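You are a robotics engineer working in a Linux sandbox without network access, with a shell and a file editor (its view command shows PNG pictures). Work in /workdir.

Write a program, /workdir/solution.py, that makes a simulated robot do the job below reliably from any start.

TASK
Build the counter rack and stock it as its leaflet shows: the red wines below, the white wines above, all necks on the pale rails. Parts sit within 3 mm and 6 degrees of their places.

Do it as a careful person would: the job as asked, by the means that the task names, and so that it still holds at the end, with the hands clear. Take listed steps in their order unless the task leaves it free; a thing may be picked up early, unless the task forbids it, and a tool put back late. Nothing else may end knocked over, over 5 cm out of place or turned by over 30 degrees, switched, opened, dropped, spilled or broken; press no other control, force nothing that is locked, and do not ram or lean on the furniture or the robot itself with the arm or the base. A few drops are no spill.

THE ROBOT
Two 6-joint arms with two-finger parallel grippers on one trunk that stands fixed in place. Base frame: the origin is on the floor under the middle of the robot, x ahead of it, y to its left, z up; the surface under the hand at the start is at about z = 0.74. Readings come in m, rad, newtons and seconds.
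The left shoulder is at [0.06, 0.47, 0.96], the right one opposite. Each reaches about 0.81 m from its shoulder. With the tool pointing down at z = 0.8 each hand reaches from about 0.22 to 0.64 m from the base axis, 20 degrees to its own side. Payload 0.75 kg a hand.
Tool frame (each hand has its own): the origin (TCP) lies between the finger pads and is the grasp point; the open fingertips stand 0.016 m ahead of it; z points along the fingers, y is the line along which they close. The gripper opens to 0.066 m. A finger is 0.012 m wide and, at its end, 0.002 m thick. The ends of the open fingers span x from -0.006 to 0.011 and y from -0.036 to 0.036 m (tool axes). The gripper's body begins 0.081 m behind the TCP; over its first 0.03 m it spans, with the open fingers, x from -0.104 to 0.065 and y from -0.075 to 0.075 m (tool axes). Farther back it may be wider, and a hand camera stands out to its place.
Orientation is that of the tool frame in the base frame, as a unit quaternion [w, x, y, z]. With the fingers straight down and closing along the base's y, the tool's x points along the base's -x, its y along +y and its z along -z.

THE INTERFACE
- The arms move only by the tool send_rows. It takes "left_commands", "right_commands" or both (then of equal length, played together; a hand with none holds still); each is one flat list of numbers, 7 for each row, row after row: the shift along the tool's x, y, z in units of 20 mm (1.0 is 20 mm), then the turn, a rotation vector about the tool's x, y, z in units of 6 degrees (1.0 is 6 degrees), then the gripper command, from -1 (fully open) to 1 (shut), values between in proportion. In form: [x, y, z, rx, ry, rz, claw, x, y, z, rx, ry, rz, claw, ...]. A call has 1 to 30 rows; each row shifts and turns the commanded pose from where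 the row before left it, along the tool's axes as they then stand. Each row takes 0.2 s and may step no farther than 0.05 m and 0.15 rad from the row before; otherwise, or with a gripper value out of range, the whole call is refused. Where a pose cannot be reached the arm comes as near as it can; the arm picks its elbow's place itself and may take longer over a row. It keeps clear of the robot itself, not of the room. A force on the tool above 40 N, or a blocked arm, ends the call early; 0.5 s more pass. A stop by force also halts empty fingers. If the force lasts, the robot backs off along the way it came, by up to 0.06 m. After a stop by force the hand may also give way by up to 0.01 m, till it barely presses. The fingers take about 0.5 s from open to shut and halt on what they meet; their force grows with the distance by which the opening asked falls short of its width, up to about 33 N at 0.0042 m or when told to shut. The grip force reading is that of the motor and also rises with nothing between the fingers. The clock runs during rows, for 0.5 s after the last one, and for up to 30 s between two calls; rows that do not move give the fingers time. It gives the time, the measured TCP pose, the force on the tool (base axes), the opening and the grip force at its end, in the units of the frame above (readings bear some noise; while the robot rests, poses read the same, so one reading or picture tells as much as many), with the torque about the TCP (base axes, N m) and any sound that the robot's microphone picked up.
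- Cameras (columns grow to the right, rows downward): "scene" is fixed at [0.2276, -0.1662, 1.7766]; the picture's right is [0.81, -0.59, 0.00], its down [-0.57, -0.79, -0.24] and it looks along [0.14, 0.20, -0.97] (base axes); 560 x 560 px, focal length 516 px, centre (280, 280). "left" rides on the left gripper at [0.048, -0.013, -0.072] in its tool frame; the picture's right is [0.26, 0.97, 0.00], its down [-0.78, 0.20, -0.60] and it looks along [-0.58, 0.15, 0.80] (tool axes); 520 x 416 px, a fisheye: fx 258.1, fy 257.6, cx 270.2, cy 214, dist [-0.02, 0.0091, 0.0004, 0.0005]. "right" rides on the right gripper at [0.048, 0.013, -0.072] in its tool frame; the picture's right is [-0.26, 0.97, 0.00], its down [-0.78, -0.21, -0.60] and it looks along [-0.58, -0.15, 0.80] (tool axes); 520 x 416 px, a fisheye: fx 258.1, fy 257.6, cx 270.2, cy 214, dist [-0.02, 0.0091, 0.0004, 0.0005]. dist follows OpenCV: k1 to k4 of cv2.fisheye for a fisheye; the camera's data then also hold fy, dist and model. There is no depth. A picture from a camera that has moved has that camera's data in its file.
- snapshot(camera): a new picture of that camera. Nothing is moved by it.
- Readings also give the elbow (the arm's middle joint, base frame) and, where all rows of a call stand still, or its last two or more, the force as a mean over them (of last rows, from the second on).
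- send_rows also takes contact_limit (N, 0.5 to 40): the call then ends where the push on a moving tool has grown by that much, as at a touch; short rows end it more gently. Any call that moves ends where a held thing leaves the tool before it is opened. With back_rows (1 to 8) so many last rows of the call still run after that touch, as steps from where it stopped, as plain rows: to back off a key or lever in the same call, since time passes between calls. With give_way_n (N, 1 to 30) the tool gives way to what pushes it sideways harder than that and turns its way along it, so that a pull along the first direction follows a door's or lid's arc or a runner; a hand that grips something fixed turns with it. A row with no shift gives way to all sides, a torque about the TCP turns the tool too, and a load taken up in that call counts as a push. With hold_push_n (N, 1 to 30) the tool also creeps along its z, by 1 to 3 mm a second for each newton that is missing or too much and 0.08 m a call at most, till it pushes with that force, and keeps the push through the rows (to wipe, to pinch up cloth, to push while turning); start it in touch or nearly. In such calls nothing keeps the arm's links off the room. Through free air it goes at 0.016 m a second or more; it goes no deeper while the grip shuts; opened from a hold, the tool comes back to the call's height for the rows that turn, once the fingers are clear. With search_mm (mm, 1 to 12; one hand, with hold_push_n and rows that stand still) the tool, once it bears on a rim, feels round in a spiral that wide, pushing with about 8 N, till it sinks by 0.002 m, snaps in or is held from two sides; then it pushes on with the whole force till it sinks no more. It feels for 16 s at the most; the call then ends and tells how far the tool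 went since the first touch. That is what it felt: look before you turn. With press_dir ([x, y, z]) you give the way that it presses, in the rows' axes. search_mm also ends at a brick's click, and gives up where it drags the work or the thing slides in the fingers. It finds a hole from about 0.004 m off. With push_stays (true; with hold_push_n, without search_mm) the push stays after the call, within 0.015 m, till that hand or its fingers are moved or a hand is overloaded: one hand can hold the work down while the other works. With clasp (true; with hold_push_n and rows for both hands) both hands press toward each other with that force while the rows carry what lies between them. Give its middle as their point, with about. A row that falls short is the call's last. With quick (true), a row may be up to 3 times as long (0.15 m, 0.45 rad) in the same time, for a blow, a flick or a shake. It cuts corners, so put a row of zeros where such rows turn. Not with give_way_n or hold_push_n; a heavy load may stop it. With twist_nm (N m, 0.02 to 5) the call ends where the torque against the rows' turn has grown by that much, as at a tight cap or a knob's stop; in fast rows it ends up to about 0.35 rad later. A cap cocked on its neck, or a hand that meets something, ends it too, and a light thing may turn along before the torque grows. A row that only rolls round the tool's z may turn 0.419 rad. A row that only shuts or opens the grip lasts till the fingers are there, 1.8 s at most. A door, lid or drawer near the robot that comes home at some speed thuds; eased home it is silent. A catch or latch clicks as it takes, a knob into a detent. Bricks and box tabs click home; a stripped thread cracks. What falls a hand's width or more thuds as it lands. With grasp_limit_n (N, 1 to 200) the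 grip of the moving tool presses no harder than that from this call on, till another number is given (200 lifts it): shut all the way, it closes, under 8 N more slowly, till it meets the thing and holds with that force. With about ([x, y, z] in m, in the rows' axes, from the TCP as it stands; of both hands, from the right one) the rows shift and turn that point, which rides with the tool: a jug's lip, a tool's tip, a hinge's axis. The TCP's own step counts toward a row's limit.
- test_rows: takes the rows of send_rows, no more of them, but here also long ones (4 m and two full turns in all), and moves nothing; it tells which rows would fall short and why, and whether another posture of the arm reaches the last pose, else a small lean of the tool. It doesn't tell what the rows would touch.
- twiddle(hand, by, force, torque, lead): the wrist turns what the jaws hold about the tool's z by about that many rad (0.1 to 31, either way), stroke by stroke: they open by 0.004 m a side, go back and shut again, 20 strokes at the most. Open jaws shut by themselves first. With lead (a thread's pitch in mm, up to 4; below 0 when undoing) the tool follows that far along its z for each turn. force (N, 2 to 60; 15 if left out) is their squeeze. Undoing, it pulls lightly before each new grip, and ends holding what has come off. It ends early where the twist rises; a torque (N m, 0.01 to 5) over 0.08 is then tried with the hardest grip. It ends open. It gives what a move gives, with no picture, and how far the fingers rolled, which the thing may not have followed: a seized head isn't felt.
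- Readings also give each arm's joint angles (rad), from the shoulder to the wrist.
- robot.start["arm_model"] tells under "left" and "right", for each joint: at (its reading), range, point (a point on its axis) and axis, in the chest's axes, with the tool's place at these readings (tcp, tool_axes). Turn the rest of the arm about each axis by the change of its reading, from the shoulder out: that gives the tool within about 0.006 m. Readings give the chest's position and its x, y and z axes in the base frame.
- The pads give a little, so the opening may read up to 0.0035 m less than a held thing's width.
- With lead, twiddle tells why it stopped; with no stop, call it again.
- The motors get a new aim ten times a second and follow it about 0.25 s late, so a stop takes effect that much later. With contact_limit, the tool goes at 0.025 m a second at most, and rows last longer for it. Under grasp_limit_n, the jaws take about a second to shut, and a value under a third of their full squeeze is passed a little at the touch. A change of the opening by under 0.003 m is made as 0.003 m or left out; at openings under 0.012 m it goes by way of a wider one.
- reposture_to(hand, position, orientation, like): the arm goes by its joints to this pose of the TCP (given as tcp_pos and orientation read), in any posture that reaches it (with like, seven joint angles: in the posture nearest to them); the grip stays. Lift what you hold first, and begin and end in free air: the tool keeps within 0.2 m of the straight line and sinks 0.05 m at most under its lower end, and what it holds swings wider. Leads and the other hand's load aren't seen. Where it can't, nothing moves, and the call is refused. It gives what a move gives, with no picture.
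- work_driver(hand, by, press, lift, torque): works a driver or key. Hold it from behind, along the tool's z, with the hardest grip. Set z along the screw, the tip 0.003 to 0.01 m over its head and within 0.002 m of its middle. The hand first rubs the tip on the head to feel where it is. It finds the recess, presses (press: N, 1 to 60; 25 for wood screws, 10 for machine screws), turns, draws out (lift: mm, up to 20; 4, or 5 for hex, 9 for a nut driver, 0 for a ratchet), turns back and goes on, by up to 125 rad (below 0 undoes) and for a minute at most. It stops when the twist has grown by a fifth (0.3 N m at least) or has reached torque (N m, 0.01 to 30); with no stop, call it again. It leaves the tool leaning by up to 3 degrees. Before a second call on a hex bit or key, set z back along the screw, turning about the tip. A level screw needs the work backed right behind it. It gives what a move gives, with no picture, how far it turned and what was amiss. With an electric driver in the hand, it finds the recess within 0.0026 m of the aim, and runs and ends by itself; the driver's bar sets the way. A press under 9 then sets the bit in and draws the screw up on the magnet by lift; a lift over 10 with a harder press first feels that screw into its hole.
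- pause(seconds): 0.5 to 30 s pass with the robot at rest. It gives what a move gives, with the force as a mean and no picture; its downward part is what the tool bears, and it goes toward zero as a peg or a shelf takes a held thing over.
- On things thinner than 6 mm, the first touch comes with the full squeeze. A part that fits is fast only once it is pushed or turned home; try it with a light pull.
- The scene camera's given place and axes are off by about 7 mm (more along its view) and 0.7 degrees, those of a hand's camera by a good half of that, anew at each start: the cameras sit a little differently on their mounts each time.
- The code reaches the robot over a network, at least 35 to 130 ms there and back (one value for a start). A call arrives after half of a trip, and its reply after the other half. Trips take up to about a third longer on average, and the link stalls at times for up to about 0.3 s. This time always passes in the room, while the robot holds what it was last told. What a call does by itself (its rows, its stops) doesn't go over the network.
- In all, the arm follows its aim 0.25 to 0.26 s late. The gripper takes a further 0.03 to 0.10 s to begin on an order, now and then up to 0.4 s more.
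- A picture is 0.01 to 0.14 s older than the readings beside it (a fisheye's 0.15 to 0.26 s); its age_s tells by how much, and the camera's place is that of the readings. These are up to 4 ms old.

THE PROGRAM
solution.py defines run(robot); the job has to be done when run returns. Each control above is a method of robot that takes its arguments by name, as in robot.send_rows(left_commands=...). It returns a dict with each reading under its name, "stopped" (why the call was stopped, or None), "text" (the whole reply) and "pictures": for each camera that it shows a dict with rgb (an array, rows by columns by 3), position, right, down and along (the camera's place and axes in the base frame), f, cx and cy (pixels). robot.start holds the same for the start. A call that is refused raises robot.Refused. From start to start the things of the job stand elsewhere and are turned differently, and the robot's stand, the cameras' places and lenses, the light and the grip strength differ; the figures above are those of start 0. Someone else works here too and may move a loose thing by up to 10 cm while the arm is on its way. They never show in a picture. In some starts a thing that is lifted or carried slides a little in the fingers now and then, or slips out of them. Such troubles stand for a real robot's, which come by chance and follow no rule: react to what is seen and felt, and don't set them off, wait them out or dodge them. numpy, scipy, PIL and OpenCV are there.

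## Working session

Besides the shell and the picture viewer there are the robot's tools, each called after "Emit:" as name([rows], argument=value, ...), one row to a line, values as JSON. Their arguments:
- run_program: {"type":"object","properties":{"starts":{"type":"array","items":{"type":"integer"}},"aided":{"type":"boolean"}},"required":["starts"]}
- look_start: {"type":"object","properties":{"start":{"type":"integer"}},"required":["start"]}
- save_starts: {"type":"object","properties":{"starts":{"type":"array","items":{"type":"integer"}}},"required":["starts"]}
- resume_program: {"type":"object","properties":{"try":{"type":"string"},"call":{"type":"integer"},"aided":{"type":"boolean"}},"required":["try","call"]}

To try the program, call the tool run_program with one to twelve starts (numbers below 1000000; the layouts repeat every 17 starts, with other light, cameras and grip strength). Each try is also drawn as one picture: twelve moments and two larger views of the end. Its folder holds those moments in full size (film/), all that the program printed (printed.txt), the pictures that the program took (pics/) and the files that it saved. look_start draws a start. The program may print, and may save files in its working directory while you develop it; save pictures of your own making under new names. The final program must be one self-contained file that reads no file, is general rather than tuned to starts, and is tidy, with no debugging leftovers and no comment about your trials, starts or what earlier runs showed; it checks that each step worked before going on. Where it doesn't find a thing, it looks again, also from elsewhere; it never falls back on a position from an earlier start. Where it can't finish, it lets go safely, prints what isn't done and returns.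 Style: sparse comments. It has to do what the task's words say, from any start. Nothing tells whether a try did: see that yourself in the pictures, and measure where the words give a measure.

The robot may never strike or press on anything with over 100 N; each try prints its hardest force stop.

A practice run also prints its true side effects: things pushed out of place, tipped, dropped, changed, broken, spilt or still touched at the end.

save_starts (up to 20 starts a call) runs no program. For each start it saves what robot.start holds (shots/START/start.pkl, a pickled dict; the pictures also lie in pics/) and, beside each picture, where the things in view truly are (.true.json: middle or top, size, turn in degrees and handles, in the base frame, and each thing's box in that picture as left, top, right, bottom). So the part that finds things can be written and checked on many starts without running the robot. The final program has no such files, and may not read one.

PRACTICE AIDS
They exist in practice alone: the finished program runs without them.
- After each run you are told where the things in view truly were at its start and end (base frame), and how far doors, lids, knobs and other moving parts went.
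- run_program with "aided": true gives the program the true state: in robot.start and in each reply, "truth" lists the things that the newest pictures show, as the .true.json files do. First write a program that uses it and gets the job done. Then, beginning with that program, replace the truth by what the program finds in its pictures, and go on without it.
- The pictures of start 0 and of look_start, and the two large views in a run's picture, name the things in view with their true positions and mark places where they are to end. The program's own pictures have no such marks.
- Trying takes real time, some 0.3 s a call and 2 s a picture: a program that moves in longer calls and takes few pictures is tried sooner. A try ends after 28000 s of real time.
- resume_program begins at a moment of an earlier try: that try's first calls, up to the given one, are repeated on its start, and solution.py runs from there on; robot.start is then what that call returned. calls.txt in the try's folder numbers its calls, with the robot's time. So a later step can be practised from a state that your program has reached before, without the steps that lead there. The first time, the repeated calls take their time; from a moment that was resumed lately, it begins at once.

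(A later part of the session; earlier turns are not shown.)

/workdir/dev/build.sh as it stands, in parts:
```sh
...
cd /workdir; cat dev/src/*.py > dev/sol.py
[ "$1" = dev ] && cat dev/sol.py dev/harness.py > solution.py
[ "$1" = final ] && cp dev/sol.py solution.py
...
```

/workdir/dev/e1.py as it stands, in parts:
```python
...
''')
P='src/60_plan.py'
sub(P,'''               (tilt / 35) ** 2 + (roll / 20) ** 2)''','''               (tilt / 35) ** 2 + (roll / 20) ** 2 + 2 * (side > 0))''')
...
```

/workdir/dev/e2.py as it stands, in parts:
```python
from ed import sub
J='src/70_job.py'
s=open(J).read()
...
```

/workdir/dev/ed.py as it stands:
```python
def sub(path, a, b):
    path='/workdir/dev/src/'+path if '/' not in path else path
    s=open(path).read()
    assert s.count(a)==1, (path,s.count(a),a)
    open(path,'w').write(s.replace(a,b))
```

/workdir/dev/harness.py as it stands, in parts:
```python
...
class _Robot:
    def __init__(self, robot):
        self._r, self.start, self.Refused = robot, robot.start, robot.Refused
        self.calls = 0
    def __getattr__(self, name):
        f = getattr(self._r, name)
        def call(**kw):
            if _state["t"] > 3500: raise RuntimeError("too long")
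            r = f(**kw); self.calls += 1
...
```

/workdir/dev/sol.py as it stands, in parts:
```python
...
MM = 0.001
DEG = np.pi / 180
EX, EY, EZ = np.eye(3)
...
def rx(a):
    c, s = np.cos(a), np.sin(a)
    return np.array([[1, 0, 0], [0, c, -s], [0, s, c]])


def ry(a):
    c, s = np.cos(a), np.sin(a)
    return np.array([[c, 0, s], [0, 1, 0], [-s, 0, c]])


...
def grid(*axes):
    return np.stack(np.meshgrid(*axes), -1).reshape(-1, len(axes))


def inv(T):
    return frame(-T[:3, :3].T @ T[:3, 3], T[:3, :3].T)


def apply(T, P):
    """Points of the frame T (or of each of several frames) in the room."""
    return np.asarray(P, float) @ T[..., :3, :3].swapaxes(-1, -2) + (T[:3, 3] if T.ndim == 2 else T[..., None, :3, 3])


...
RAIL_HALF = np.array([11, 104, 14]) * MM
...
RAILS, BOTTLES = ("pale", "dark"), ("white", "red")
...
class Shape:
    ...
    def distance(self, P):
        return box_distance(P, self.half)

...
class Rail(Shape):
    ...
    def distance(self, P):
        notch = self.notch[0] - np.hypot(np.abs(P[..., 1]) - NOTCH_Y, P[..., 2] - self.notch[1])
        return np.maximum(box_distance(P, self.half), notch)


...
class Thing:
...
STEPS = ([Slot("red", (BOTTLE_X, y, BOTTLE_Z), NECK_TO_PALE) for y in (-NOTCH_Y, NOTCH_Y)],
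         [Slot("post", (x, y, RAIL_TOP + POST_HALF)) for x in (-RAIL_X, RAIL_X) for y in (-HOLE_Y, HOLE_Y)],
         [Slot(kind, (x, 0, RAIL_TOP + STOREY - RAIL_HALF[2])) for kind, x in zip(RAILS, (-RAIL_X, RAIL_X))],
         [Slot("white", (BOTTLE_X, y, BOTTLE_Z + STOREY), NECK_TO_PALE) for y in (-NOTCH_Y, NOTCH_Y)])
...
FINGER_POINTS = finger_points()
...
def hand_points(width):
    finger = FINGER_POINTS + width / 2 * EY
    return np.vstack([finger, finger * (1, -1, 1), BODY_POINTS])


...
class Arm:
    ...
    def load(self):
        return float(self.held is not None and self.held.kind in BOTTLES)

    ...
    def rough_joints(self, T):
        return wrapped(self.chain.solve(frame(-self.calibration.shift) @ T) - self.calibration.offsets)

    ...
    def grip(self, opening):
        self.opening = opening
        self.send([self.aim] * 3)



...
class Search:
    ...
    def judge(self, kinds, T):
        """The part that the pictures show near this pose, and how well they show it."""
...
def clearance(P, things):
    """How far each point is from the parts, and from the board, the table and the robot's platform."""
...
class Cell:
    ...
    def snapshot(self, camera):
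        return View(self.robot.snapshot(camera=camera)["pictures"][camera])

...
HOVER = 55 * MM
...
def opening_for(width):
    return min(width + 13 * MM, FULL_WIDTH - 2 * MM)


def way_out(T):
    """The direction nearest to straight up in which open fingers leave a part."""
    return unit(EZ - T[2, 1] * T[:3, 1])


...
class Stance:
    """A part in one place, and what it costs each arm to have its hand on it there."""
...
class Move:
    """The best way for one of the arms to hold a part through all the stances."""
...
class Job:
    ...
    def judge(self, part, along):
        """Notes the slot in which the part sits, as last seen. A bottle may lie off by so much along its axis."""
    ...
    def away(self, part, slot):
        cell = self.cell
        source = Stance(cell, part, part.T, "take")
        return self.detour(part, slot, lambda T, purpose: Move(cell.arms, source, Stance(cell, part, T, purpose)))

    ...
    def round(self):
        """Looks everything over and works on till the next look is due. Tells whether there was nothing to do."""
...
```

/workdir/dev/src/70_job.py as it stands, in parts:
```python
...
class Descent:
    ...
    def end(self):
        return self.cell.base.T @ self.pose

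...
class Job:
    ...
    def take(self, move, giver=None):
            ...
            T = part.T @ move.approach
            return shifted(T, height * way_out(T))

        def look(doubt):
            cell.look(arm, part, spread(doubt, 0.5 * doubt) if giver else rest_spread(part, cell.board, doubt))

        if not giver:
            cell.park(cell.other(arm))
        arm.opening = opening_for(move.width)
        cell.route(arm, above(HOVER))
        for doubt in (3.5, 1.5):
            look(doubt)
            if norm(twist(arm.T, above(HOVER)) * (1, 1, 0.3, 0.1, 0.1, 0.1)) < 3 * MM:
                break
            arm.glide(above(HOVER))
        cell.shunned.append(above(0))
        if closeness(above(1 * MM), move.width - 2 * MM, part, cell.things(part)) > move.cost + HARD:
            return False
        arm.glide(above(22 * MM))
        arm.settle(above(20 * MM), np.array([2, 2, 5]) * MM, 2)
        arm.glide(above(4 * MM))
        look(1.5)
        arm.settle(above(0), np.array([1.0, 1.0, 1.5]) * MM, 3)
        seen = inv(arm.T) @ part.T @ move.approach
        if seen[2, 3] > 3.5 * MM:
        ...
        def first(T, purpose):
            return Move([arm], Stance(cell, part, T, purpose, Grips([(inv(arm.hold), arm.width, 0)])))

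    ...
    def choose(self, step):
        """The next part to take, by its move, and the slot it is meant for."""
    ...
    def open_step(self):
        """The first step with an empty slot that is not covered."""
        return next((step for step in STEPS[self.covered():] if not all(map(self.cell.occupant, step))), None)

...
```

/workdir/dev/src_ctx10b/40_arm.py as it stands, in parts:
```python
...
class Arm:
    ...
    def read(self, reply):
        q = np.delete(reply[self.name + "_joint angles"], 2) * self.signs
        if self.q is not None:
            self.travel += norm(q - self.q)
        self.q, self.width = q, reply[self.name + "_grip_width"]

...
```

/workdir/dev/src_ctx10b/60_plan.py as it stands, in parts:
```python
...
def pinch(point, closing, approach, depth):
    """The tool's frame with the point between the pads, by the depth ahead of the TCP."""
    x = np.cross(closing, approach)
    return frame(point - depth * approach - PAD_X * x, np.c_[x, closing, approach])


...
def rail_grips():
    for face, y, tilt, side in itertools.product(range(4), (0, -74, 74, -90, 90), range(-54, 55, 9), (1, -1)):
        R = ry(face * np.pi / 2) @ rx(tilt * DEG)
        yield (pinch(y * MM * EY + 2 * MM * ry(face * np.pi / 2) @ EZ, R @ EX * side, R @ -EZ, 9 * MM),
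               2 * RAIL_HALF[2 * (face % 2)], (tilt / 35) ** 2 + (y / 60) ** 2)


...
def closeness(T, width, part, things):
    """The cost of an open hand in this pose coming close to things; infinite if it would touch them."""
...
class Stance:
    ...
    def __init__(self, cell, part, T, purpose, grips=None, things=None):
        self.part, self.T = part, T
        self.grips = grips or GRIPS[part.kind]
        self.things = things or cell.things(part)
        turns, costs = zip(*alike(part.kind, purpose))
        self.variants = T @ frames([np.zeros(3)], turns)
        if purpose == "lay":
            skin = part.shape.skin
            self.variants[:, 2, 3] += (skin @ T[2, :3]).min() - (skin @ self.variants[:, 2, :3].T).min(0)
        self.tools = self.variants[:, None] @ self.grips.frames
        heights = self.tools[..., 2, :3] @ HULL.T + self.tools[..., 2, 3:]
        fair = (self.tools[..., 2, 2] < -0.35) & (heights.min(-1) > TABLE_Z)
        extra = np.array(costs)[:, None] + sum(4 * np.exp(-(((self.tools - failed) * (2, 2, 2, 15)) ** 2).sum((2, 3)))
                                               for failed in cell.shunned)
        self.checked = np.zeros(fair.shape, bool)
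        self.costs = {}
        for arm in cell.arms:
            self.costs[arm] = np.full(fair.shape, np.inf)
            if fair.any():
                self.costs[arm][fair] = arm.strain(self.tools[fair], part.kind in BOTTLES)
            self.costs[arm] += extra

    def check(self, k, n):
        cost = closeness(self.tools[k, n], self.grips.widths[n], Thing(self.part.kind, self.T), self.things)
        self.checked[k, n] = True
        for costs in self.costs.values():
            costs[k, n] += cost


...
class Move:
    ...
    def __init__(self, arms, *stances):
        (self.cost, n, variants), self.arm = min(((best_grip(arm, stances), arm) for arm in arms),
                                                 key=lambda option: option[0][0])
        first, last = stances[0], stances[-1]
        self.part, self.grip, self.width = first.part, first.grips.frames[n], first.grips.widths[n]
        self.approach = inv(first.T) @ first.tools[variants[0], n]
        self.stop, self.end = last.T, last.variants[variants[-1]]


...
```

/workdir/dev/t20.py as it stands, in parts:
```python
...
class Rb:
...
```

```bash
cd /workdir; cat dev/t20.py; cat dev/t67.py | head -40; sed -n '/def strain/,/^    def [a-z]/p' dev/src/40_arm.py; sed -n 258,327p dev/src/20_shapes.py
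```

```text
from util import *
class Rb:
    def __init__(s,st): s.start=st
def job_for(s):
    st=pickle.load(open(f'/workdir/shots/{s}/start.pkl','rb'))
    j=Job(Rb(st));c=j.cell
    tt=[Thing(*r) for r in pickle.load(open(f'/workdir/dev/lay/layout{s}.pkl','rb'))]
    M=frame([t for t in true_things(truth(s)) if t.kind=='board'][0].p)@inv(tt[0].T)
    for t in tt: t.T=M@t.T
    c.board,c.base,c.leaflet=tt[:3];c.parts=tt[3:]
    for t in c.parts:
        if t.kind in BOTTLES: t.T=frame(t.p,rz(np.pi)@LYING)
        c.tidy(t)
    return j
if __name__=='__main__':
  for s in map(int,sys.argv[1:]):
    j=job_for(s);c=j.cell;t0=time.time();out=[]
    try:
      for _ in range(16):
        step=j.open_step()
        if not step: break
        m,slot=j.choose(step);part=m.part;part.seat=None;T0=part.T
        tag=''
        if slot and norm(m.end[:3,3]-c.place(slot)[:3,3])<1e-3: part.seat=slot;c.tidy(part);part.T=c.place(slot)
        elif m.end[2,3]<0.8: part.T=frame(m.end[:3,3],levelled(Thing(part.kind,m.end)));c.tidy(part);tag='LAY%s'%(part.p*1000).round()
        else: part.seat=slot;part.T=c.place(slot);tag='AIR'
        if part.kind in BOTTLES and abs(m.end[2,0]+1)>1e-3: tag+='ROLL%.0f'%np.degrees(np.arccos(-m.end[2,0]))
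        el=min(m.arm.rough_joints(T)[2] for T in (T0@m.approach,m.end@m.grip))
        out.append(f"{part.kind[:2]}:{m.cost:.1f}{m.arm.name[0]}{tag}"+(f"(e{el:.2f})" if el<(1.15 if part.kind in BOTTLES else .85) else ""))
    except Trouble as e: out.append(str(e))
    print(s,'%.1fs'%(time.time()-t0),' '.join(out),flush=True)
from t20 import *
import collections
G=collections.defaultdict(list);st=pickle.load(open('/workdir/shots/0/start.pkl','rb'))
for run in sys.argv[1:]:
    L=load(run);c=Cell(Rb(st));arms={a.name:a for a in c.arms};on=False
    home={a:a.chain.solve(frame(a.chain.shoulder + rz(0.8*a.side) @ (0.27, 0, 0.08), rz(0.8*a.side) @ DOWN)) for a in c.arms}
    for i,e in enumerate(L):
        a=arms[e['arm']];c.other(a).q=home[c.other(a)]
        tr=e['truth']['things'] if isinstance(e['truth'],dict) else e['truth'];b=[t for t in tr if 'base' in t['name']]
        if b: tb=np.array(b[0]['centre'])-0.02*EZ
        a.travel+=1.3*norm(e['q']-a.q);a.q=e['q'];a.mount=e['mount'];a.width=e['width']
        k,T0=e['things'][-1];B=e['things'][1][1]
        near=e['held'] and min(norm(local(B,T0[:3,3])-sl.pose[:3,3]) for sl in SLOTS if sl.kind==k)<0.05
        if not near:
            on=False;a.held=None
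            a.calibration.add(a.q,float(e['held'] and k in BOTTLES),a.travel,e['tool'],spread(0.2,0.07)**2);continue
        if not on:
            on=True;tt=[Thing(*r) for r in e['before']];c.board,c.base,c.leaflet=tt[:3];c.parts=tt[3:];j=Job(Rb(st));j.cell=c
            for p in c.parts: j.judge(p,4*MM)
            a.held=Thing(k,np.eye(4));a.hold=e['hold0'];c.parts.append(a.held)
        m=c.register(a,View(e['pic']),a.q,a.travel,a.held,spread((0.6,0.2,0.6),(0.4,1.5,0.4),a.T[:3,:3]))
        old=T0[:3,3]-B[:3,3];t=min((np.array(t['centre'])-tb for t in tr),key=lambda t:norm(t-old))
        if norm(t-old)<0.01: G[k].append(np.r_[(old-t)*1e3,(a.held.p-c.base.p-t)*1e3])
        if norm(t-old)<0.01 and max(norm(old-t),norm(a.held.p-c.base.p-t))>2.9e-3: print(run,i,k,G[k][-1].round(1),np.round([m[c.board],m[c.base],m[a.held]],2).ravel())
for k,v in G.items():
    v=np.array(v);print(k,len(v),'rms',np.sqrt((v**2).mean(0)).round(2),'mean',v.mean(0).round(2),'max',np.abs(v).max(0).round(1))
    def strain(self, T, load):
        """How awkward the poses are for the arm; infinite if out of reach.

        With a load on a nearly straight arm, the joints' friction alone reads as an overload.
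        """
        q = self.rough_joints(T)
        room = np.stack([(HIGH[1] - 0.02 - q[..., 1]) / 0.06, (q[..., 2] - 0.55 - 0.35 * load) / 0.14,
                         (2.6 - q[..., 2]) / 0.15, (q[..., 4] - 0.2) / 0.15, (2.1 - q[..., 4]) / 0.1,
                         (2.0 - np.abs(q[..., 3])) / 0.3, (2.9 - np.abs(q[..., 5])) / 0.1,
                         (1.7 - np.abs(q[..., 0])) / 0.1], -1)
        cost = 2 * np.exp(-np.maximum(room, 0)).sum(-1) + 0.1 * q[..., 3] ** 2 + 0.03 * q[..., 5] ** 2
        return np.where(room.min(-1) > 0, cost, np.inf)

    def within_reach(self, T):
# ---------------------------------------------------------------- the hand

TIP_Z, PAD_X = 15.75 * MM, 3.5 * MM
PAD = np.array([PAD_X, 0, 8 * MM])
FULL_WIDTH = 66 * MM
# Cuts through a finger: z, x from and to, y from and to (counted from the pad's end).
FINGER = np.array([[-78, -22, 22, 7, 28], [-52, -26, 26, 6.8, 27], [-38, -20.4, 27, 5.5, 25], [-29, -17, 18, 4.6, 22],
                   [-12, -10.9, 14.4, 2.8, 14.5], [15.75, -0.75, 8.8, 0.1, 2.3]]).T * MM


def box_points(low, high, step):
    P = grid(*[np.linspace(a, b, int(np.ceil((b - a) / step)) + 1) for a, b in zip(low, high)])
    return P[(np.isclose(P, low) | np.isclose(P, high)).any(1)]


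class FingerOutline(Shape):
    """The edges of the dark fingers that the hand's camera sees, in the tool's frame."""

    def __init__(self, width):
        self.half = np.zeros(3)
        lines = (([(8.95, 2.65, 15), (14.38, 14.51, -12)], -EX), ([(-1.01, 0.1, 15), (-21.02, 5.68, -40)], EX),
                 ([(7.95, 0.12, 15.75), (0, 0.12, 15.75)], -EZ))
        self.lines = np.vstack([polyline((np.array(ends) * MM + width / 2 * EY) * (1, side, 1), 1.5 * MM, dark)
                                for ends, dark in lines for side in (1, -1)])


class Fingers(Shape):
    """Both fingers, a little swollen, as they block the view."""

    def __init__(self, width):
        self.width = width
        self.half = np.array([29 * MM, width / 2 + 30 * MM, 80 * MM])

    def distance(self, P):
        x, y, z = P[..., 0], np.abs(P[..., 1]) - self.width / 2, P[..., 2]
        x0, x1, y0, y1 = (np.interp(z, FINGER[0], row) for row in FINGER[1:])
        return np.max([x0 - x, x - x1, y0 - y, y - y1, z - TIP_Z], 0) - 1.1 * MM


def finger_points():
    cuts = []
    for z in TIP_Z - np.array([0, 4, 9, 15, 22, 30, 38, 46, 54, 62, 71, 81, 91]) * MM:
        x0, x1, y0, y1 = (np.interp(z, FINGER[0], row) for row in FINGER[1:])
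        P = np.array(list(itertools.product(np.linspace(x0, x1, 5), np.linspace(y0, y1, 3), [z])))
        cuts.append(np.delete(P, [4, 7, 10], 0))
    return np.vstack(cuts)


FINGER_POINTS = finger_points()
BODY = np.array([((-22, -76, -110), (22, 76, -76)), ((-32, -30, -135), (36, 30, -79)), ((36, -26, -95), (67, 26, -67)),
                 ((-112, -26, -140), (-50, 26, -92)), ((-36, -36, -235), (36, 36, -135))]) * MM
BODY_POINTS = np.vstack([box_points(*box, step * MM) for box, step in zip(BODY, (13, 17, 11, 16, 24))])


class Hand(Fingers):
    """A whole hand, as it stands in the way of the other one."""

    def __init__(self, width):
        super().__init__(width)
        self.half = np.abs(BODY).max((0, 1))

    def distance(self, P):
        return np.min([super().distance(P)]
                      + [box_distance(P - (low + high) / 2, (high - low) / 2) for low, high in BODY], 0)


def hand_points(width):
    finger = FINGER_POINTS + width / 2 * EY
    return np.vstack([finger, finger * (1, -1, 1), BODY_POINTS])
```

```bash
cd /workdir/dev; cat > t75.py <<'E'
from t20 import *
def job_at(run,i):
    st=pickle.load(open('/workdir/shots/0/start.pkl','rb'))
    e=load(run)[i];j=Job(Rb(st));c=j.cell
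    tt=[Thing(*r) for r in e['things']];c.board,c.base,c.leaflet=tt[:3];c.parts=tt[3:]
    for p in c.parts: j.judge(p,4*MM)
    return j
if __name__=='__main__':
  for i in (167,-1):
    j=job_at('039_start210',i);c=j.cell
    p=[p for p in c.parts if p.kind=='dark'][0]
    print(p.T.round(3),c.leaflet.T.round(3),c.board.p)
    print('leaflet gap',c.leaflet.distance(apply(p.T,p.shape.skin)).min(), 'board gap',c.board.distance(apply(p.T,p.shape.skin)).min())
    s=Stance(c,p,p.T,'take')
    for a in c.arms:
        C=s.costs[a]+s.grips.costs
        idx=np.dstack(np.unravel_index(np.argsort(C.ravel()),C.shape))[0]
        print(a.name,np.isfinite(C).sum())
        for k,n in idx[:12]:
            if not np.isfinite(C[k,n]): break
            T=s.tools[k,n];w=s.grips.widths[n]
            P = apply(T, hand_points(opening_for(w)));body = np.arange(len(P)) >= 2 * len(FINGER_POINTS)
            ar,be=clearance(P + np.array([0, 0.4, 0.8])[:, None, None] * HOVER * way_out(T), s.things)
            print('  %.1f'%C[k,n],k,T[:3,3].round(3),T[:3,2].round(2),'room',(np.array([ar[:,~body].min(),be[:,~body].min(),ar[:,body].min(),be[:,body].min()])*1e3).round(1),a.rough_joints(T).round(2))
E
python t75.py
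cat > /tmp/t.py <<'E'
import glob,json
for f in sorted(glob.glob('/workdir/shots/*/')):
    seen={}
    for g in glob.glob(f+'**/*.true.json',recursive=True):
        d=json.load(open(g));d=d['things'] if isinstance(d,dict) else d
        for t in d:
            if 'rail' in t['name'] and (t['centre'][0]>0.612 or t.get('tilt',0)>3): seen[t['name']]=(t['centre'],t.get('tilt'))
    if seen: print(f.split('/')[-2],seen)
E
python /tmp/t.py | cut -c1-150; ls /workdir/shots | wc -l
```

```text
[[ 0.951 -0.084  0.298  0.628]
 [ 0.086  0.996  0.005  0.022]
 [-0.297  0.021  0.955  0.76 ]
 [ 0.     0.     0.     1.   ]] [[ 0.497  0.118 -0.86   0.788]
 [-0.057  0.993  0.103 -0.092]
 [ 0.866 -0.002  0.5    0.876]
 [ 0.     0.     0.     1.   ]] [ 0.447 -0.007  0.75 ]
leaflet gap 0.06481568620149356 board gap 0.0002411473673938902
left 60
  3.8 5 [0.612 0.091 0.766] [ 0.91  0.08 -0.41] room [  5.7  -4.6 -21.  -12.3] [-0.82  1.16  1.03  1.56  0.8  -0.45]
  3.8 5 [0.611 0.092 0.766] [ 0.91 -0.07 -0.41] room [  5.4  -4.6 -19.5 -12.7] [-0.78  1.09  1.21  1.83  0.65 -0.7 ]
  3.9 5 [0.611 0.098 0.766] [ 0.91  0.08 -0.41] room [  6.6  -4.7 -20.3 -12.2] [-0.81  1.14  1.08  1.59  0.8   2.66]
  4.0 5 [0.61  0.107 0.766] [ 0.91  0.08 -0.41] room [  6.1  -4.7 -21.1 -12. ] [-0.8   1.12  1.13  1.62  0.79 -0.52]
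  4.1 6 [0.612 0.092 0.768] [ 0.85 -0.07 -0.52] room [ 7.8 -4.7 -7.6 -3.6] [-0.76  1.06  1.18  1.58  0.56 -0.48]
  4.1 5 [0.612 0.099 0.766] [ 0.91 -0.07 -0.41] room [  5.8  -4.7 -17.8 -13. ] [-0.77  1.08  1.24  1.86  0.65  2.41]
  4.1 6 [0.612 0.091 0.767] [ 0.85  0.08 -0.52] room [ 4.5 -4.7 -8.6 -2.7] [-0.8   1.14  1.    1.35  0.76 -0.25]
  4.2 5 [0.61  0.114 0.767] [ 0.91  0.08 -0.41] room [  6.4  -4.6 -17.4 -11.8] [-0.79  1.1   1.17  1.65  0.79  2.59]
  4.5 6 [0.612 0.099 0.767] [ 0.85 -0.07 -0.52] room [ 8.1 -4.6 -7.7 -4. ] [-0.75  1.04  1.21  1.62  0.56  2.63]
  4.5 6 [0.611 0.107 0.768] [ 0.85  0.08 -0.52] room [ 8.3 -4.7 -8.3 -2.4] [-0.78  1.09  1.1   1.41  0.73 -0.32]
  4.6 6 [0.618 0.02  0.766] [ 0.83 -0.23 -0.5 ] room [ -9.   -4.4 -21.2  -4.3] [-0.8   1.2   0.89  1.42  0.46 -0.28]
  4.8 5 [0.61  0.108 0.767] [ 0.91 -0.07 -0.41] room [  4.   -4.6 -19.4 -12.4] [-0.76  1.05  1.28  1.91  0.65 -0.78]
right 19
  5.3 5 [ 0.625 -0.072  0.763] [ 0.91  0.08 -0.41] room [  0.7  -4.7 -20.  -15.8] [ 0.78  1.17  1.04 -1.72  0.63 -2.61]
  5.4 6 [ 0.625 -0.058  0.764] [ 0.83  0.24 -0.51] room [ -3.3  -4.5 -10.2  -4.6] [ 0.74  1.12  1.07 -1.64  0.39 -2.7 ]
  5.5 5 [ 0.625 -0.058  0.763] [ 0.88  0.24 -0.4 ] room [ -1.3  -5.7 -19.2 -17.8] [ 0.75  1.14  1.1  -1.98  0.49 -2.38]
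  6.1 6 [ 0.627 -0.074  0.763] [ 0.83  0.24 -0.51] room [  5.6  -4.4 -10.5  -5. ] [ 0.72  1.09  1.14 -1.76  0.38 -2.59]
  7.1 6 [ 0.626 -0.072  0.764] [ 0.85  0.08 -0.52] room [ -1.4  -4.6 -10.9  -4.2] [ 0.77  1.14  1.   -1.44  0.57 -2.89]
  8.3 8 [ 0.626 -0.051  0.767] [ 0.68  0.23 -0.7 ] room [  6.1  -4.6 -13.9  13.5] [ 0.72  1.14  0.87 -0.65  0.46 -0.51]
  8.6 8 [ 0.627 -0.058  0.766] [ 0.68  0.23 -0.7 ] room [ 7.6 -4.4 -8.8 12.5] [ 0.7   1.12  0.9  -0.67  0.44  2.65]
  8.8 8 [ 0.627 -0.067  0.766] [ 0.68  0.23 -0.7 ] room [10.8 -4.6 -6.1 13.1] [ 0.69  1.1   0.96 -0.69  0.42 -0.48]
  9.1 8 [ 0.626 -0.052  0.767] [ 0.64  0.38 -0.67] room [ 9.5 -4.4 -2.6  9. ] [ 0.66  1.09  0.99 -0.4   0.25 -0.76]
  9.2 8 [ 0.628 -0.074  0.765] [ 0.68  0.23 -0.7 ] room [15.2 -4.6 -6.4 12.2] [ 0.68  1.08  0.98 -0.7   0.4   2.67]
  9.3 7 [ 0.63  -0.061  0.762] [ 0.49  0.76 -0.42] room [ 33.   -6.8  17.3 -15.4] [ 0.5   1.15  1.07  1.9   0.47 -0.07]
  9.4 8 [ 0.628 -0.059  0.765] [ 0.64  0.38 -0.67] room [13.6 -4.3 -5.   7.3] [ 0.65  1.08  1.01 -0.39  0.23  2.36]
[[-0.    -0.155  0.988  0.643]
 [ 0.     0.988  0.155  0.024]
 [-1.     0.    -0.     0.751]
 [ 0.     0.     0.     1.   ]] [[ 0.51   0.107 -0.854  0.786]
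 [-0.054  0.994  0.093 -0.094]
 [ 0.859 -0.001  0.513  0.876]
 [ 0.     0.     0.     1.   ]] [ 0.447 -0.007  0.75 ]
leaflet gap 0.03567453512798522 board gap 0.0011443966974959696
left 45
  5.0 2 [0.628 0.105 0.758] [ 0.28 -0.55 -0.78] room [1000.    -4.  1000.    10.1] [-0.46  1.13  0.86 -0.61  0.69 -1.72]
  5.0 2 [0.628 0.099 0.762] [ 0.28 -0.55 -0.78] room [1000.    -4.2   72.5   20.1] [-0.47  1.13  0.83 -0.6   0.7   1.39]
  5.1 2 [0.626 0.12  0.759] [ 0.28 -0.42 -0.86] room [1000.    -4.5 1000.    33.1] [-0.48  1.11  0.83 -0.35  0.76 -1.95]
  5.2 2 [0.626 0.114 0.762] [ 0.28 -0.42 -0.86] room [1000.    -4.7 1000.    34.4] [-0.49  1.12  0.8  -0.34  0.78  1.17]
  5.3 3 [0.627 0.121 0.758] [ 0.19 -0.57 -0.8 ] room [1000.    -4.1 1000.    13.5] [-0.42  1.16  0.77 -0.63  0.85 -1.77]
  5.3 2 [0.626 0.121 0.758] [ 0.28 -0.55 -0.78] room [1000.    -4.4 1000.    10.1] [-0.44  1.09  0.94 -0.66  0.66 -1.65]
  5.3 2 [0.626 0.115 0.762] [ 0.28 -0.55 -0.78] room [1000.    -4.5 1000.    20.1] [-0.45  1.09  0.92 -0.64  0.67  1.46]
  5.3 2 [0.628 0.104 0.759] [ 0.28 -0.42 -0.86] room [1000.    -4.5 1000.    33.1] [-0.51  1.16  0.72 -0.32  0.81 -2.  ]
  5.4 3 [0.627 0.115 0.762] [ 0.19 -0.57 -0.8 ] room [1000.    -4.1 1000.    23.8] [-0.43  1.17  0.75 -0.61  0.86  1.35]
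  5.6 2 [0.628 0.101 0.762] [ 0.28 -0.67 -0.69] room [1000.    -4.4 1000.     5.2] [-0.43  1.13  0.92 -0.93  0.66  1.72]
  5.6 3 [0.627 0.117 0.762] [ 0.19 -0.69 -0.7 ] room [1000.    -4.2 1000.     8.6] [-0.39  1.15  0.85 -0.89  0.8   1.61]
  5.8 2 [0.628 0.098 0.762] [ 0.28 -0.42 -0.86] room [1000.    -4.7 1000.    34.4] [-0.51  1.18  0.68 -0.31  0.83  1.11]
right 2
  11.4 8 [ 0.646 -0.055  0.756] [ 0.84  0.29 -0.46] room [ 17.9  -9.   -6.5 -17.6] [ 0.71  1.19  0.97 -1.8   0.34 -2.64]
  11.9 8 [ 0.648 -0.071  0.756] [ 0.84  0.29 -0.46] room [ 26.7  -9.   -2.8 -17.6] [ 0.68  1.16  1.04 -1.93  0.33 -2.51]
1 {'pale neck rail': ([0.658, -0.201, 0.751], 90)}
103 {'pale neck rail': ([0.658, -0.201, 0.751], 90)}
105 {'pale neck rail': ([0.634, -0.225, 0.764], 0), 'dark body rail': ([0.634, 0.025, 0.764], 0)}
108 {'dark body rail': ([0.64, 0.028, 0.76], 18)}
109 {'pale neck rail': ([0.582, -0.354, 0.763], 10), 'dark body rail': ([0.581, -0.042, 0.762], 18)}
116 {'dark body rail': ([0.617, 0.118, 0.764], 0)}
120 {'pale neck rail': ([0.658, -0.201, 0.751], 90)}
122 {'pale neck rail': ([0.634, -0.225, 0.764], 0), 'dark body rail': ([0.634, 0.025, 0.764], 0)}
125 {'dark body rail': ([0.64, 0.028, 0.76], 18)}
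126 {'pale neck rail': ([0.582, -0.354, 0.763], 10), 'dark body rail': ([0.581, -0.042, 0.762], 18)}
133 {'dark body rail': ([0.617, 0.118, 0.764], 0)}
137 {'pale neck rail': ([0.658, -0.201, 0.751], 90)}
139 {'pale neck rail': ([0.634, -0.225, 0.764], 0), 'dark body rail': ([0.634, 0.025, 0.764], 0)}
14 {'dark body rail': ([0.617, 0.118, 0.764], 0)}
3 {'pale neck rail': ([0.634, -0.225, 0.764], 0), 'dark body rail': ([0.634, 0.025, 0.764], 0)}
58 {'pale neck rail': ([0.582, -0.354, 0.763], 10), 'dark body rail': ([0.581, -0.042, 0.762], 18)}
6 {'dark body rail': ([0.64, 0.028, 0.76], 18)}
7 {'pale neck rail': ([0.582, -0.354, 0.763], 10), 'dark body rail': ([0.581, -0.042, 0.762], 18)}
58
```

```bash
cd /workdir; for r in runs/0[23]*; do s=${r##*start}; if [ $((s%17)) = 6 ] && [ -f $r/trace.txt ]; then echo $r; grep -A14 "TAKE dark" $r/trace.txt | grep "TAKE\|look\|grip\|TROUBLE" | cut -c1-200 | sed -e 's/d\[.*\] board/ /' | head -6; fi; done
```

```text
runs/028_start57
 402.1 TAKE dark left cost 12.5 [0.640 0.034 0.760] -> [0.478 0.008 0.849] grip [0 98 7] tool z [0.18 -0.56 -0.81] x [-0.05 -0.83 0.56] 
 414.8 look 136 c324 l 0.2s   0.62 base 0.53/175 focus 0.80/225 moved[0.1 1.2 -0.4] err[-0.5 -2.1 -0.7] tilt 18
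 416.1 look 137 c326 l 0.2s   0.64 base 0.53/171 focus 0.80/225 moved[0.2 0.4 -0.2] err[-0.5 -1.6 -0.9] tilt 18
 419.5 look 138 c329 l 0.2s   0.68 base 0.82/7 focus 0.74/151 moved[0.7 0.6 -0.4] err[0.2 -0.9 -1.4] tilt 18
 423.1 grip 0.0 -> 21.8
runs/032_start210
runs/037_start227
 421.3 TAKE dark left cost 12.0 [0.660 0.037 0.760] -> [0.497 0.008 0.849] grip [0 98 7] tool z [0.19 -0.56 -0.81] x [-0.04 -0.83 0.56] 
 433.9 look 135 c327 l 0.3s   0.71 base 0.58/228 focus 0.81/245 moved[-0.7 -0.0 0.0] err[-0.4 -0.5 -0.3] tilt 18
 435.3 look 136 c329 l 0.3s   0.72 base 0.61/220 focus 0.83/246 moved[0.0 0.0 0.2] err[-0.2 -0.4 -0.2] tilt 18
 438.8 look 137 c332 l 0.2s   0.71 base 0.72/40 focus 0.79/184 moved[1.0 0.3 0.1] err[0.7 0.1 -0.1] tilt 18
 441.4 grip 0.0 -> 21.7
 445.6 look 138 c336 l 0.2s   0.73 base 0.55/177 held 0.62/159 slid[3.1 2.0 -4.6][10.0 0.8 9.2] err[-0.1 0.4 1.7] tilt 11
runs/039_start210
 470.6 TAKE dark left cost 11.8 [0.628 0.022 0.760] -> [0.465 -0.006 0.849] grip [0 98 7] tool z [0.20 -0.56 -0.81] x [-0.04 -0.83 0.56] 
 483.1 look 168 c387 l 0.2s   0.65 base 0.60/212 focus 0.79/234 moved[0.8 1.1 -0.5] err[-0.3 1.5 -0.3] tilt 18
 484.4 look 169 c389 l 0.2s   0.64 base 0.58/218 focus 0.78/244 moved[-0.1 -0.0 -0.2] err[-0.3 1.6 -0.6] tilt 18
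 487.9 look 170 c392 l 0.5s   0.73 base 0.82/33 focus 0.37/152 moved[1.5 -0.4 0.2] err[-7.7 -1.0 2.6] tilt 50
 487.9 TROUBLE the dark part is not where it should be
 490.2 grip 50.0 -> 49.9
```

```bash
cd /workdir/dev; python t20.py $(seq 0 16) > /tmp/before.txt; cp -r src src_ctx11a; cat > /tmp/e.py <<'E'
from ed import sub
sub('60_plan.py','''    for face, y, tilt, side in itertools.product(range(4), (0, -74, 74, -90, 90), range(-54, 55, 9), (1, -1)):
        R = ry(face * np.pi / 2) @ rx(tilt * DEG)
        yield (pinch(y * MM * EY + 2 * MM * ry(face * np.pi / 2) @ EZ, R @ EX * side, R @ -EZ, 9 * MM),
               2 * RAIL_HALF[2 * (face % 2)], (tilt / 35) ** 2 + (y / 60) ** 2)
''','''    # The higher points are for a rail that lies against the board's edge.
    points = grid([0], [0, -74, 74, -90, 90], [2, 8])
    for face, point, tilt, side in itertools.product(range(4), points, range(-54, 55, 9), (1, -1)):
        R = ry(face * np.pi / 2) @ rx(tilt * DEG)
        yield (pinch(ry(face * np.pi / 2) @ point * MM, R @ EX * side, R @ -EZ, 9 * MM),
               2 * RAIL_HALF[2 * (face % 2)], (tilt / 35) ** 2 + (point[1] / 60) ** 2 + 7 * (point[2] > 2))
''')
sub('60_plan.py','''        self.tools = self.variants[:, None] @ self.grips.frames
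''','''        self.tools = self.variants[:, None] @ self.grips.frames
        # Fingers that come at a slant to a rail have to open wider.
        slants = np.abs(np.array(turns)[:, :1, 2]) * (part.kind in RAILS and purpose == "take")
        self.spans = self.grips.widths + 2 * RAIL_HALF[0] * slants
''')
sub('60_plan.py','''closeness(self.tools[k, n], self.grips.widths[n], Thing''','''closeness(self.tools[k, n], self.spans[k, n], Thing''')
sub('60_plan.py','''        self.approach = inv(first.T) @ first.tools[variants[0], n]
''','''        self.approach, self.span = inv(first.T) @ first.tools[variants[0], n], first.spans[variants[0], n]
''')
sub('70_job.py','''opening_for(move.width)''','''opening_for(move.span)''')
sub('70_job.py','''move.width - 2 * MM, part''','''move.span - 2 * MM, part''')
E
PYTHONPATH=. python /tmp/e.py; ./build.sh dev; python t20.py $(seq 0 16) > /tmp/after.txt; paste -d'\n' /tmp/before.txt /tmp/after.txt | sed -e 's/ re:[^ ]*//g; s/ wh:[^ ]*//g; s/ po:[^ ]*//g' | cut -c1-200
cat > /tmp/t.py <<'E'
from t75 import *
for i in (167,-1):
    j=job_at('039_start210',i);t0=time.time()
    m,s=j.choose(j.open_step());print(m.part.kind,m.arm.name,m.cost,m.span,m.grip[:3,3],(m.part.T@m.approach).round(3),m.end[:3,3],time.time()-t0)
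E
PYTHONPATH=. python /tmp/t.py
```

```text
0 4.4s da:0.8l pa:0.6r
0 4.2s da:0.8l pa:0.6r
1 20.5s 449. -260.  786.] da:3.4l(e0.75) pa:5.1rAIR(e0.73)
1 24.0s 449. -260.  786.] da:3.4l(e0.75) pa:5.2rAIR(e0.73)
2 27.2s  10. 786.] da:2.8r pa:0.3r
2 28.8s  10. 786.] da:2.8r pa:0.3r
3 2.7s pa:1.9r(e0.81) da:9.1l(e0.65)
3 2.9s pa:1.9r(e0.81) da:9.3l(e0.65)
4 3.8s da:2.4l(e0.81) pa:0.4r
4 4.3s da:2.4l(e0.81) pa:0.4r
5 3.8s da:2.2l(e0.84) pa:0.5r
5 5.1s da:2.2l(e0.84) pa:0.5r
6 3.2s pa:1.7r da:11.4l(e0.79)
6 3.5s pa:1.7r da:11.6l(e0.79)
7 20.3s  10. 786.] pa:0.4r da:6.3l(e0.80)
7 22.4s  10. 786.] pa:0.4r da:6.3l(e0.80)
8 2.4s da:0.9l pa:0.3r
8 2.7s da:0.9l pa:0.3r
9 24.4s 399. -210.  786.] da:1.6l pa:0.7r
9 27.4s 399. -210.  786.] da:1.6l pa:0.7r
10 19.1s 449. -210.  786.] da:2.8l(e0.84) pa:1.3r(e0.81)
10 19.8s 449. -210.  786.] da:2.8l(e0.84) pa:1.3r(e0.81)
11 3.6s da:0.8l pa:0.4r
11 4.9s da:0.8l pa:0.4r
12 24.4s 160. 786.] da:0.9l pa:0.9r
12 27.7s 160. 786.] da:0.9l pa:0.9r
13 3.5s da:2.0l(e0.79) pa:1.8r
13 3.7s da:2.0l(e0.79) pa:1.9r
14 22.7s 449. -210.  786.] da:2.6l(e0.83) pa:1.2r(e0.84)
14 26.1s 449. -210.  786.] da:2.6l(e0.83) pa:1.2r(e0.84)
15 5.4s da:3.6l(e0.82) pa:3.2r(e0.81)
15 6.7s da:3.6l(e0.82) pa:3.2r(e0.81)
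16 5.9s pa:3.2rLAY[ 577. -282.  764.](e0.69) da:3.4l pa:0.3r
16 7.3s pa:3.3rLAY[ 577. -282.  764.](e0.69) da:3.4l pa:0.3rTraceback (most recent call last):
  File "/tmp/t.py", line 1, in <module>
    from t75 import *
  File "/workdir/dev/t75.py", line 1, in <module>
    from t20 import *
  File "/workdir/dev/t20.py", line 1, in <module>
    from util import *
  File "/workdir/dev/util.py", line 2, in <module>
    import numpy as np,cv2
ModuleNotFoundError: No module named 'cv2'
```

```bash
cd /workdir/dev; cp /tmp/t.py t76.py; python t76.py; grep -n "^ *38[0-9]\|^ *39[0-9]" ../runs/039_start210/calls.txt | head -20 | cut -c1-100
```

```text
dark left 10.519391487958552 0.029884094889996604 [0.     0.0981 0.0072] [[ 0.031 -0.995  0.1    0.619]
 [-0.822 -0.082 -0.564  0.119]
 [ 0.569 -0.065 -0.82   0.769]
 [ 0.     0.     0.     1.   ]] [ 0.4652 -0.0065  0.849 ] 0.03978919982910156
380:380 466.7 s send_rows
381:381 466.8 s snapshot
382:382 468.4 s send_rows
383:383 470.6 s send_rows
384:384 470.6 s snapshot
385:385 477.1 s send_rows
386:386 483.1 s send_rows
387:387 483.2 s snapshot
388:388 484.4 s send_rows
389:389 484.5 s snapshot
390:390 486.5 s send_rows
391:391 487.9 s send_rows
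392:392 487.9 s snapshot
393:393 490.2 s send_rows
394:394 492.4 s send_rows
395:395 498.4 s send_rows
396:396 504.1 s send_rows
397:397 504.1 s snapshot
398:398 506.9 s send_rows
399:399 507.0 s snapshotTraceback (most recent call last):
  File "/workdir/dev/t76.py", line 4, in <module>
    m,s=j.choose(j.open_step());print(m.part.kind,m.arm.name,m.cost,m.span,m.grip[:3,3],(m.part.T@m.approach).round(3),m.end[:3,3],time.time()-t0)
        ~~~~~~~~^^^^^^^^^^^^^^^
  File "/workdir/dev/sol.py", line 2102, in choose
    raise Trouble("a %s part is out of reach" % part.kind)
sol.Trouble: a dark part is out of reach
```

```bash
cd /workdir/dev; cat > t76.py <<'E'
from t75 import *
j=job_at('039_start210',-1);c=j.cell
p=[p for p in c.parts if p.kind=='dark'][0]
s=Stance(c,p,p.T,'take')
for a in c.arms:
    C=s.costs[a]+s.grips.costs
    idx=np.dstack(np.unravel_index(np.argsort(C.ravel()),C.shape))[0]
    print(a.name,np.isfinite(C).sum());out=[]
    for k,n in idx:
        if not np.isfinite(C[k,n]): break
        T=s.tools[k,n];w=s.spans[k,n]
        P = apply(T, hand_points(opening_for(w)));body = np.arange(len(P)) >= 2 * len(FINGER_POINTS)
        ar,be=clearance(P + np.array([0, 0.4, 0.8])[:, None, None] * HOVER * way_out(T), s.things)
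        out.append((be[:,~body].min(),'  %.1f'%C[k,n],k,T[:3,3].round(3),T[:3,2].round(2),'room',(np.array([ar[:,~body].min(),be[:,~body].min(),ar[:,body].min(),be[:,body].min()])*1e3).round(1),a.rough_joints(T).round(2)))
    for o in sorted(out,key=lambda o:-o[0])[:10]: print(*o[1:])
print(Move(c.arms,s).cost)
r=j.away(p,STEPS[2][1]);print(r[0])
E
python t76.py
```

```text
left 114
  12.4 3 [0.626 0.122 0.763] [ 0.19 -0.69 -0.7 ] room [1000.    -1.7 1000.    -4.4] [-0.38  1.14  0.88 -0.9   0.8  -1.51]
  12.5 3 [0.628 0.106 0.763] [ 0.19 -0.69 -0.7 ] room [1000.    -1.7 1000.    -4.4] [-0.41  1.18  0.79 -0.86  0.81 -1.58]
  13.5 3 [0.626 0.12  0.765] [ 0.18 -0.43 -0.88] room [1000.    -1.9 1000.    43. ] [-0.46  1.2   0.61 -0.38  0.99 -2.  ]
  12.0 3 [0.626 0.121 0.764] [ 0.19 -0.57 -0.8 ] room [1000.    -1.9 1000.    19.5] [-0.42  1.14  0.79 -0.62  0.85 -1.77]
  12.8 3 [0.628 0.105 0.764] [ 0.19 -0.57 -0.8 ] room [1000.    -1.9 1000.    19.5] [-0.44  1.2   0.68 -0.59  0.88 -1.84]
  13.4 3 [0.626 0.118 0.767] [ 0.2  -0.79 -0.58] room [1000.    -2.2 1000.    -0.9] [-0.35  1.15  0.92 -1.16  0.82  1.86]
  13.5 3 [0.628 0.102 0.767] [ 0.2  -0.79 -0.58] room [1000.    -2.2 1000.    -0.9] [-0.38  1.19  0.84 -1.13  0.82  1.8 ]
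  12.4 3 [0.626 0.117 0.768] [ 0.19 -0.69 -0.7 ] room [1000.    -2.5 1000.    14.5] [-0.39  1.13  0.86 -0.89  0.81  1.61]
  12.5 3 [0.628 0.101 0.768] [ 0.19 -0.69 -0.7 ] room [1000.    -2.5 1000.    14.5] [-0.41  1.18  0.77 -0.85  0.82  1.54]
  12.1 3 [0.626 0.115 0.768] [ 0.19 -0.57 -0.8 ] room [1000.    -2.5 1000.    29.8] [-0.43  1.15  0.76 -0.61  0.86  1.34]
right 5
  18.6 8 [ 0.642 -0.071  0.759] [ 0.87  0.14 -0.47] room [ 15.3 -10.5  -9.2 -12.4] [ 0.74  1.19  0.96 -1.59  0.51 -2.82]
  17.8 8 [ 0.641 -0.056  0.759] [ 0.84  0.29 -0.46] room [ 12.2 -10.7  -7.5 -14.8] [ 0.71  1.17  1.01 -1.84  0.35 -2.59]
  18.7 8 [ 0.643 -0.072  0.759] [ 0.84  0.29 -0.46] room [ 22.7 -10.7  -6.3 -14.8] [ 0.69  1.14  1.08 -1.97  0.34 -2.47]
  11.4 8 [ 0.646 -0.055  0.756] [ 0.84  0.29 -0.46] room [ 17.3 -13.5  -6.5 -17.6] [ 0.71  1.19  0.97 -1.8   0.34 -2.64]
  11.9 8 [ 0.648 -0.071  0.756] [ 0.84  0.29 -0.46] room [ 27.  -13.5  -2.8 -17.6] [ 0.68  1.16  1.04 -1.93  0.33 -2.51]
inf
inf
```

```bash
cd /workdir/dev; cat > e3.py <<'E'
from ed import sub
sub('60_plan.py','[2, 8])','[2, 10])')
sub('60_plan.py','7 * (point[2] > 2)','12 * (point[2] > 2)')
E
python e3.py; ./build.sh dev; python t76.py | tail -2; cat util.py | head -20
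```

```text
19.54625570988686
20.668492102586193
import sys,pickle,json,time,glob;sys.path.insert(0,'/workdir/dev')
import numpy as np,cv2
import sol
from sol import *
from sheet import sheet
np.set_printoptions(precision=4,suppress=True,linewidth=170)
def truth(s):
    seen={}
    for c in ['scene','left','right']:
        for t in json.load(open(f'/workdir/shots/{s}/pics/000_{c}.true.json'))['things']: seen[(t['name'],tuple(t['centre']))]=t
    return list(seen.values())
def true_things(tr):
    out=[]
    for t in tr:
        n=t['name'];c=np.array(t['centre']);yaw=t['yaw']*DEG;tl=t['tilt']*DEG
        if 'post' in n: out.append(Thing('post',frame(c+(0.0005*EZ if not tl else 0),rz(yaw)@rx(-tl))))
        elif 'rail' in n: out.append(Thing(n[:4],frame(c,rz(yaw+np.pi/2)@ry(tl))))
        elif 'quarter' in n: out.append(Thing('red' if 'red' in n else 'white',frame(c+0.0005*EZ,ry(-np.pi/2))))
        elif 'base' in n: out.append(Thing('base',frame(c-0.02*EZ,rz(yaw+np.pi/2))))
        elif 'board' in n: out.append(Thing('board',frame(c-0.001*EZ,rz(yaw+np.pi/2))))
```

Emit:
resume_program(try="039_start210", call=395, aided=true)

```text
start 210: the program ran to its end; ended at 498 s after 0 calls; force stops 0; side effects: none; picture: runs/040_start210/film.png
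truly, at the start (base frame, m): brass rack post middle [0.537, 0.329, 0.785], turned -44.0 degrees; brass rack post middle [0.286, -0.002, 0.775], turned -156.0 degrees; brass rack post middle [0.37, -0.14, 0.785], turned 24.0 degrees; brass rack post middle [0.637, -0.166, 0.775], turned 108.0 degrees; pale neck rail middle [0.584, -0.125, 0.764], turned -90.0 degrees; dark body rail middle [0.64, 0.028, 0.76], turned 95.0 degrees; sealed red quarter bottle middle [0.415, 0.245, 0.775], turned 90.0 degrees; sealed red quarter bottle middle [0.415, 0.333, 0.775], turned 90.0 degrees; sealed white quarter bottle middle [0.415, -0.245, 0.775], turned 90.0 degrees; sealed white quarter bottle middle [0.415, -0.333, 0.775], turned 90.0 degrees; bottle rack base middle [0.419, 0.0, 0.77], turned -90.0 degrees; counter rack work board middle [0.459, 0.0, 0.751], turned -90.0 degrees
truly, at the end (base frame, m): brass rack post middle [0.361, 0.089, 0.812], turned -87.0 degrees; brass rack post middle [0.476, 0.089, 0.812], turned -54.0 degrees; brass rack post middle [0.361, -0.089, 0.812], turned -10.0 degrees; brass rack post middle [0.477, -0.089, 0.812], turned 170.0 degrees; pale neck rail middle [0.362, 0.0, 0.849], turned -90.0 degrees; dark body rail middle [0.654, 0.031, 0.751], turned 99.0 degrees; sealed red quarter bottle middle [0.417, 0.036, 0.796], turned 90.0 degrees; sealed red quarter bottle middle [0.417, -0.036, 0.796], turned 90.0 degrees; sealed white quarter bottle middle [0.415, -0.245, 0.776], turned 90.0 degrees; sealed white quarter bottle middle [0.415, -0.333, 0.776], turned 90.0 degrees; chocolate carton middle [0.384, 0.745, 0.75], turned -90.0 degrees; sealed tea tin middle [0.504, 0.745, 0.751], turned -90.0 degrees
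", line 1325, in __init__
    self.arms = [Arm(robot, "left"), Arm(robot, "right")]
                 ~~~^^^^^^^^^^^^^^^
  File "solution.py", line 912, in __init__
    self.mount = inv(tool) @ View(start["pictures"][name]).T
                                  ~~~~~~~~~~~~~~~~~^^^^^^
KeyError: 'left'

sim 0 s, real 0 s, looks 0, troubles 0
```

Emit:
resume_program(try="039_start210", call=384, aided=true)

```text
start 210: the program ran to its end; ended at 471 s after 0 calls; force stops 0; side effects: none; picture: runs/041_start210/film.png
truly, at the start (base frame, m): brass rack post middle [0.537, 0.329, 0.785], turned -44.0 degrees; brass rack post middle [0.286, -0.002, 0.775], turned -156.0 degrees; brass rack post middle [0.37, -0.14, 0.785], turned 24.0 degrees; brass rack post middle [0.637, -0.166, 0.775], turned 108.0 degrees; pale neck rail middle [0.584, -0.125, 0.764], turned -90.0 degrees; dark body rail middle [0.64, 0.028, 0.76], turned 95.0 degrees; sealed red quarter bottle middle [0.415, 0.245, 0.775], turned 90.0 degrees; sealed red quarter bottle middle [0.415, 0.333, 0.775], turned 90.0 degrees; sealed white quarter bottle middle [0.415, -0.245, 0.775], turned 90.0 degrees; sealed white quarter bottle middle [0.415, -0.333, 0.775], turned 90.0 degrees; bottle rack base middle [0.419, 0.0, 0.77], turned -90.0 degrees; counter rack work board middle [0.459, 0.0, 0.751], turned -90.0 degrees
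truly, at the end (base frame, m): brass rack post middle [0.361, 0.089, 0.812], turned -87.0 degrees; brass rack post middle [0.476, 0.089, 0.812], turned -54.0 degrees; brass rack post middle [0.361, -0.089, 0.812], turned -10.0 degrees; brass rack post middle [0.477, -0.089, 0.812], turned 170.0 degrees; pale neck rail middle [0.362, 0.0, 0.849], turned -90.0 degrees; dark body rail middle [0.64, 0.028, 0.76], turned 95.0 degrees; sealed red quarter bottle middle [0.417, 0.036, 0.796], turned 90.0 degrees; sealed red quarter bottle middle [0.417, -0.036, 0.796], turned 90.0 degrees; sealed white quarter bottle middle [0.415, -0.245, 0.776], turned 90.0 degrees; sealed white quarter bottle middle [0.415, -0.333, 0.776], turned 90.0 degrees; bottle rack base middle [0.419, 0.0, 0.77], turned -90.0 degrees; counter rack work board middle [0.459, 0.0, 0.751], turned -90.0 degrees; chocolate carton middle [0.384, 0.745, 0.75], turned -90.0 degrees; sealed tea tin middle [0.504, 0.745, 0.751], turned -90.0 degrees
", line 1325, in __init__
    self.arms = [Arm(robot, "left"), Arm(robot, "right")]
                 ~~~^^^^^^^^^^^^^^^
  File "solution.py", line 912, in __init__
    self.mount = inv(tool) @ View(start["pictures"][name]).T
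                                  ~~~~~~~~~~~~~~~~~^^^^^^
KeyError: 'left'

sim 0 s, real 0 s, looks 0, troubles 0
```

```bash
cd /workdir/dev; python - <<'E'
s=open('harness.py').read()
s=s.replace('''        self.calls = 0
''','''        self.calls = 0
        if not all(c in self.start.get("pictures", {}) for c in ("left", "right")):
            shots = {c: robot.snapshot(camera=c) for c in ("left", "right")}
            self.start = {**robot.start, **shots["right"], "pictures": {c: r["pictures"][c] for c, r in shots.items()}}
''',1)
open('harness.py','w').write(s)
E
./build.sh dev; sed -n '/^class Arm/,/def rough/p' src/40_arm.py | head -40
```

```text
class Arm:
    def __init__(self, robot, name):
        self.robot, self.name = robot, name
        self.side = 1 if name == "left" else -1
        self.signs = np.array([-self.side, 1, 1, -self.side, 1, -self.side])
        start = robot.start
        chest = frame(start["chest position"], np.array(start["chest axes"]).T)
        self.chain = Chain(apply(chest, start["arm_model"][name]["point"][1]))
        self.calibration = Calibration(self.chain)
        self.q, self.travel = None, 0.0
        self.read(start)
        self.drive = Drive(self.chain)
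        self.drive.restart(self.q, 3, 0.5)
        self.aim, self.way = self.q - self.drive.trail(self.q, 0, 0), np.zeros(6)
        self.opening = self.width
        self.held = self.hold = self.grasp = None
        w, x, y, z = start[name + "_orientation"]
        tool = frame(start[name + "_tcp_pos"], Rotation.from_quat([x, y, z, w]).as_matrix())
        self.mount = inv(tool) @ View(start["pictures"][name]).T

    def read(self, reply):
        q = np.delete(reply[self.name + "_joint angles"], 2) * self.signs
        if self.q is not None:
            self.travel += norm(q - self.q)
        self.q, self.width = q, reply[self.name + "_grip_width"]

    @property
    def load(self):
        return float(self.held is not None and self.held.kind in BOTTLES)

    @property
    def emptied(self):
        return self.held is not None and self.width < 0.4 * self.grasp

    def pose_at(self, q):
        return self.calibration.predict(q, self.load, self.travel + norm(q - self.q))[0]

    @property
    def T(self):
        return self.pose_at(self.q)
```

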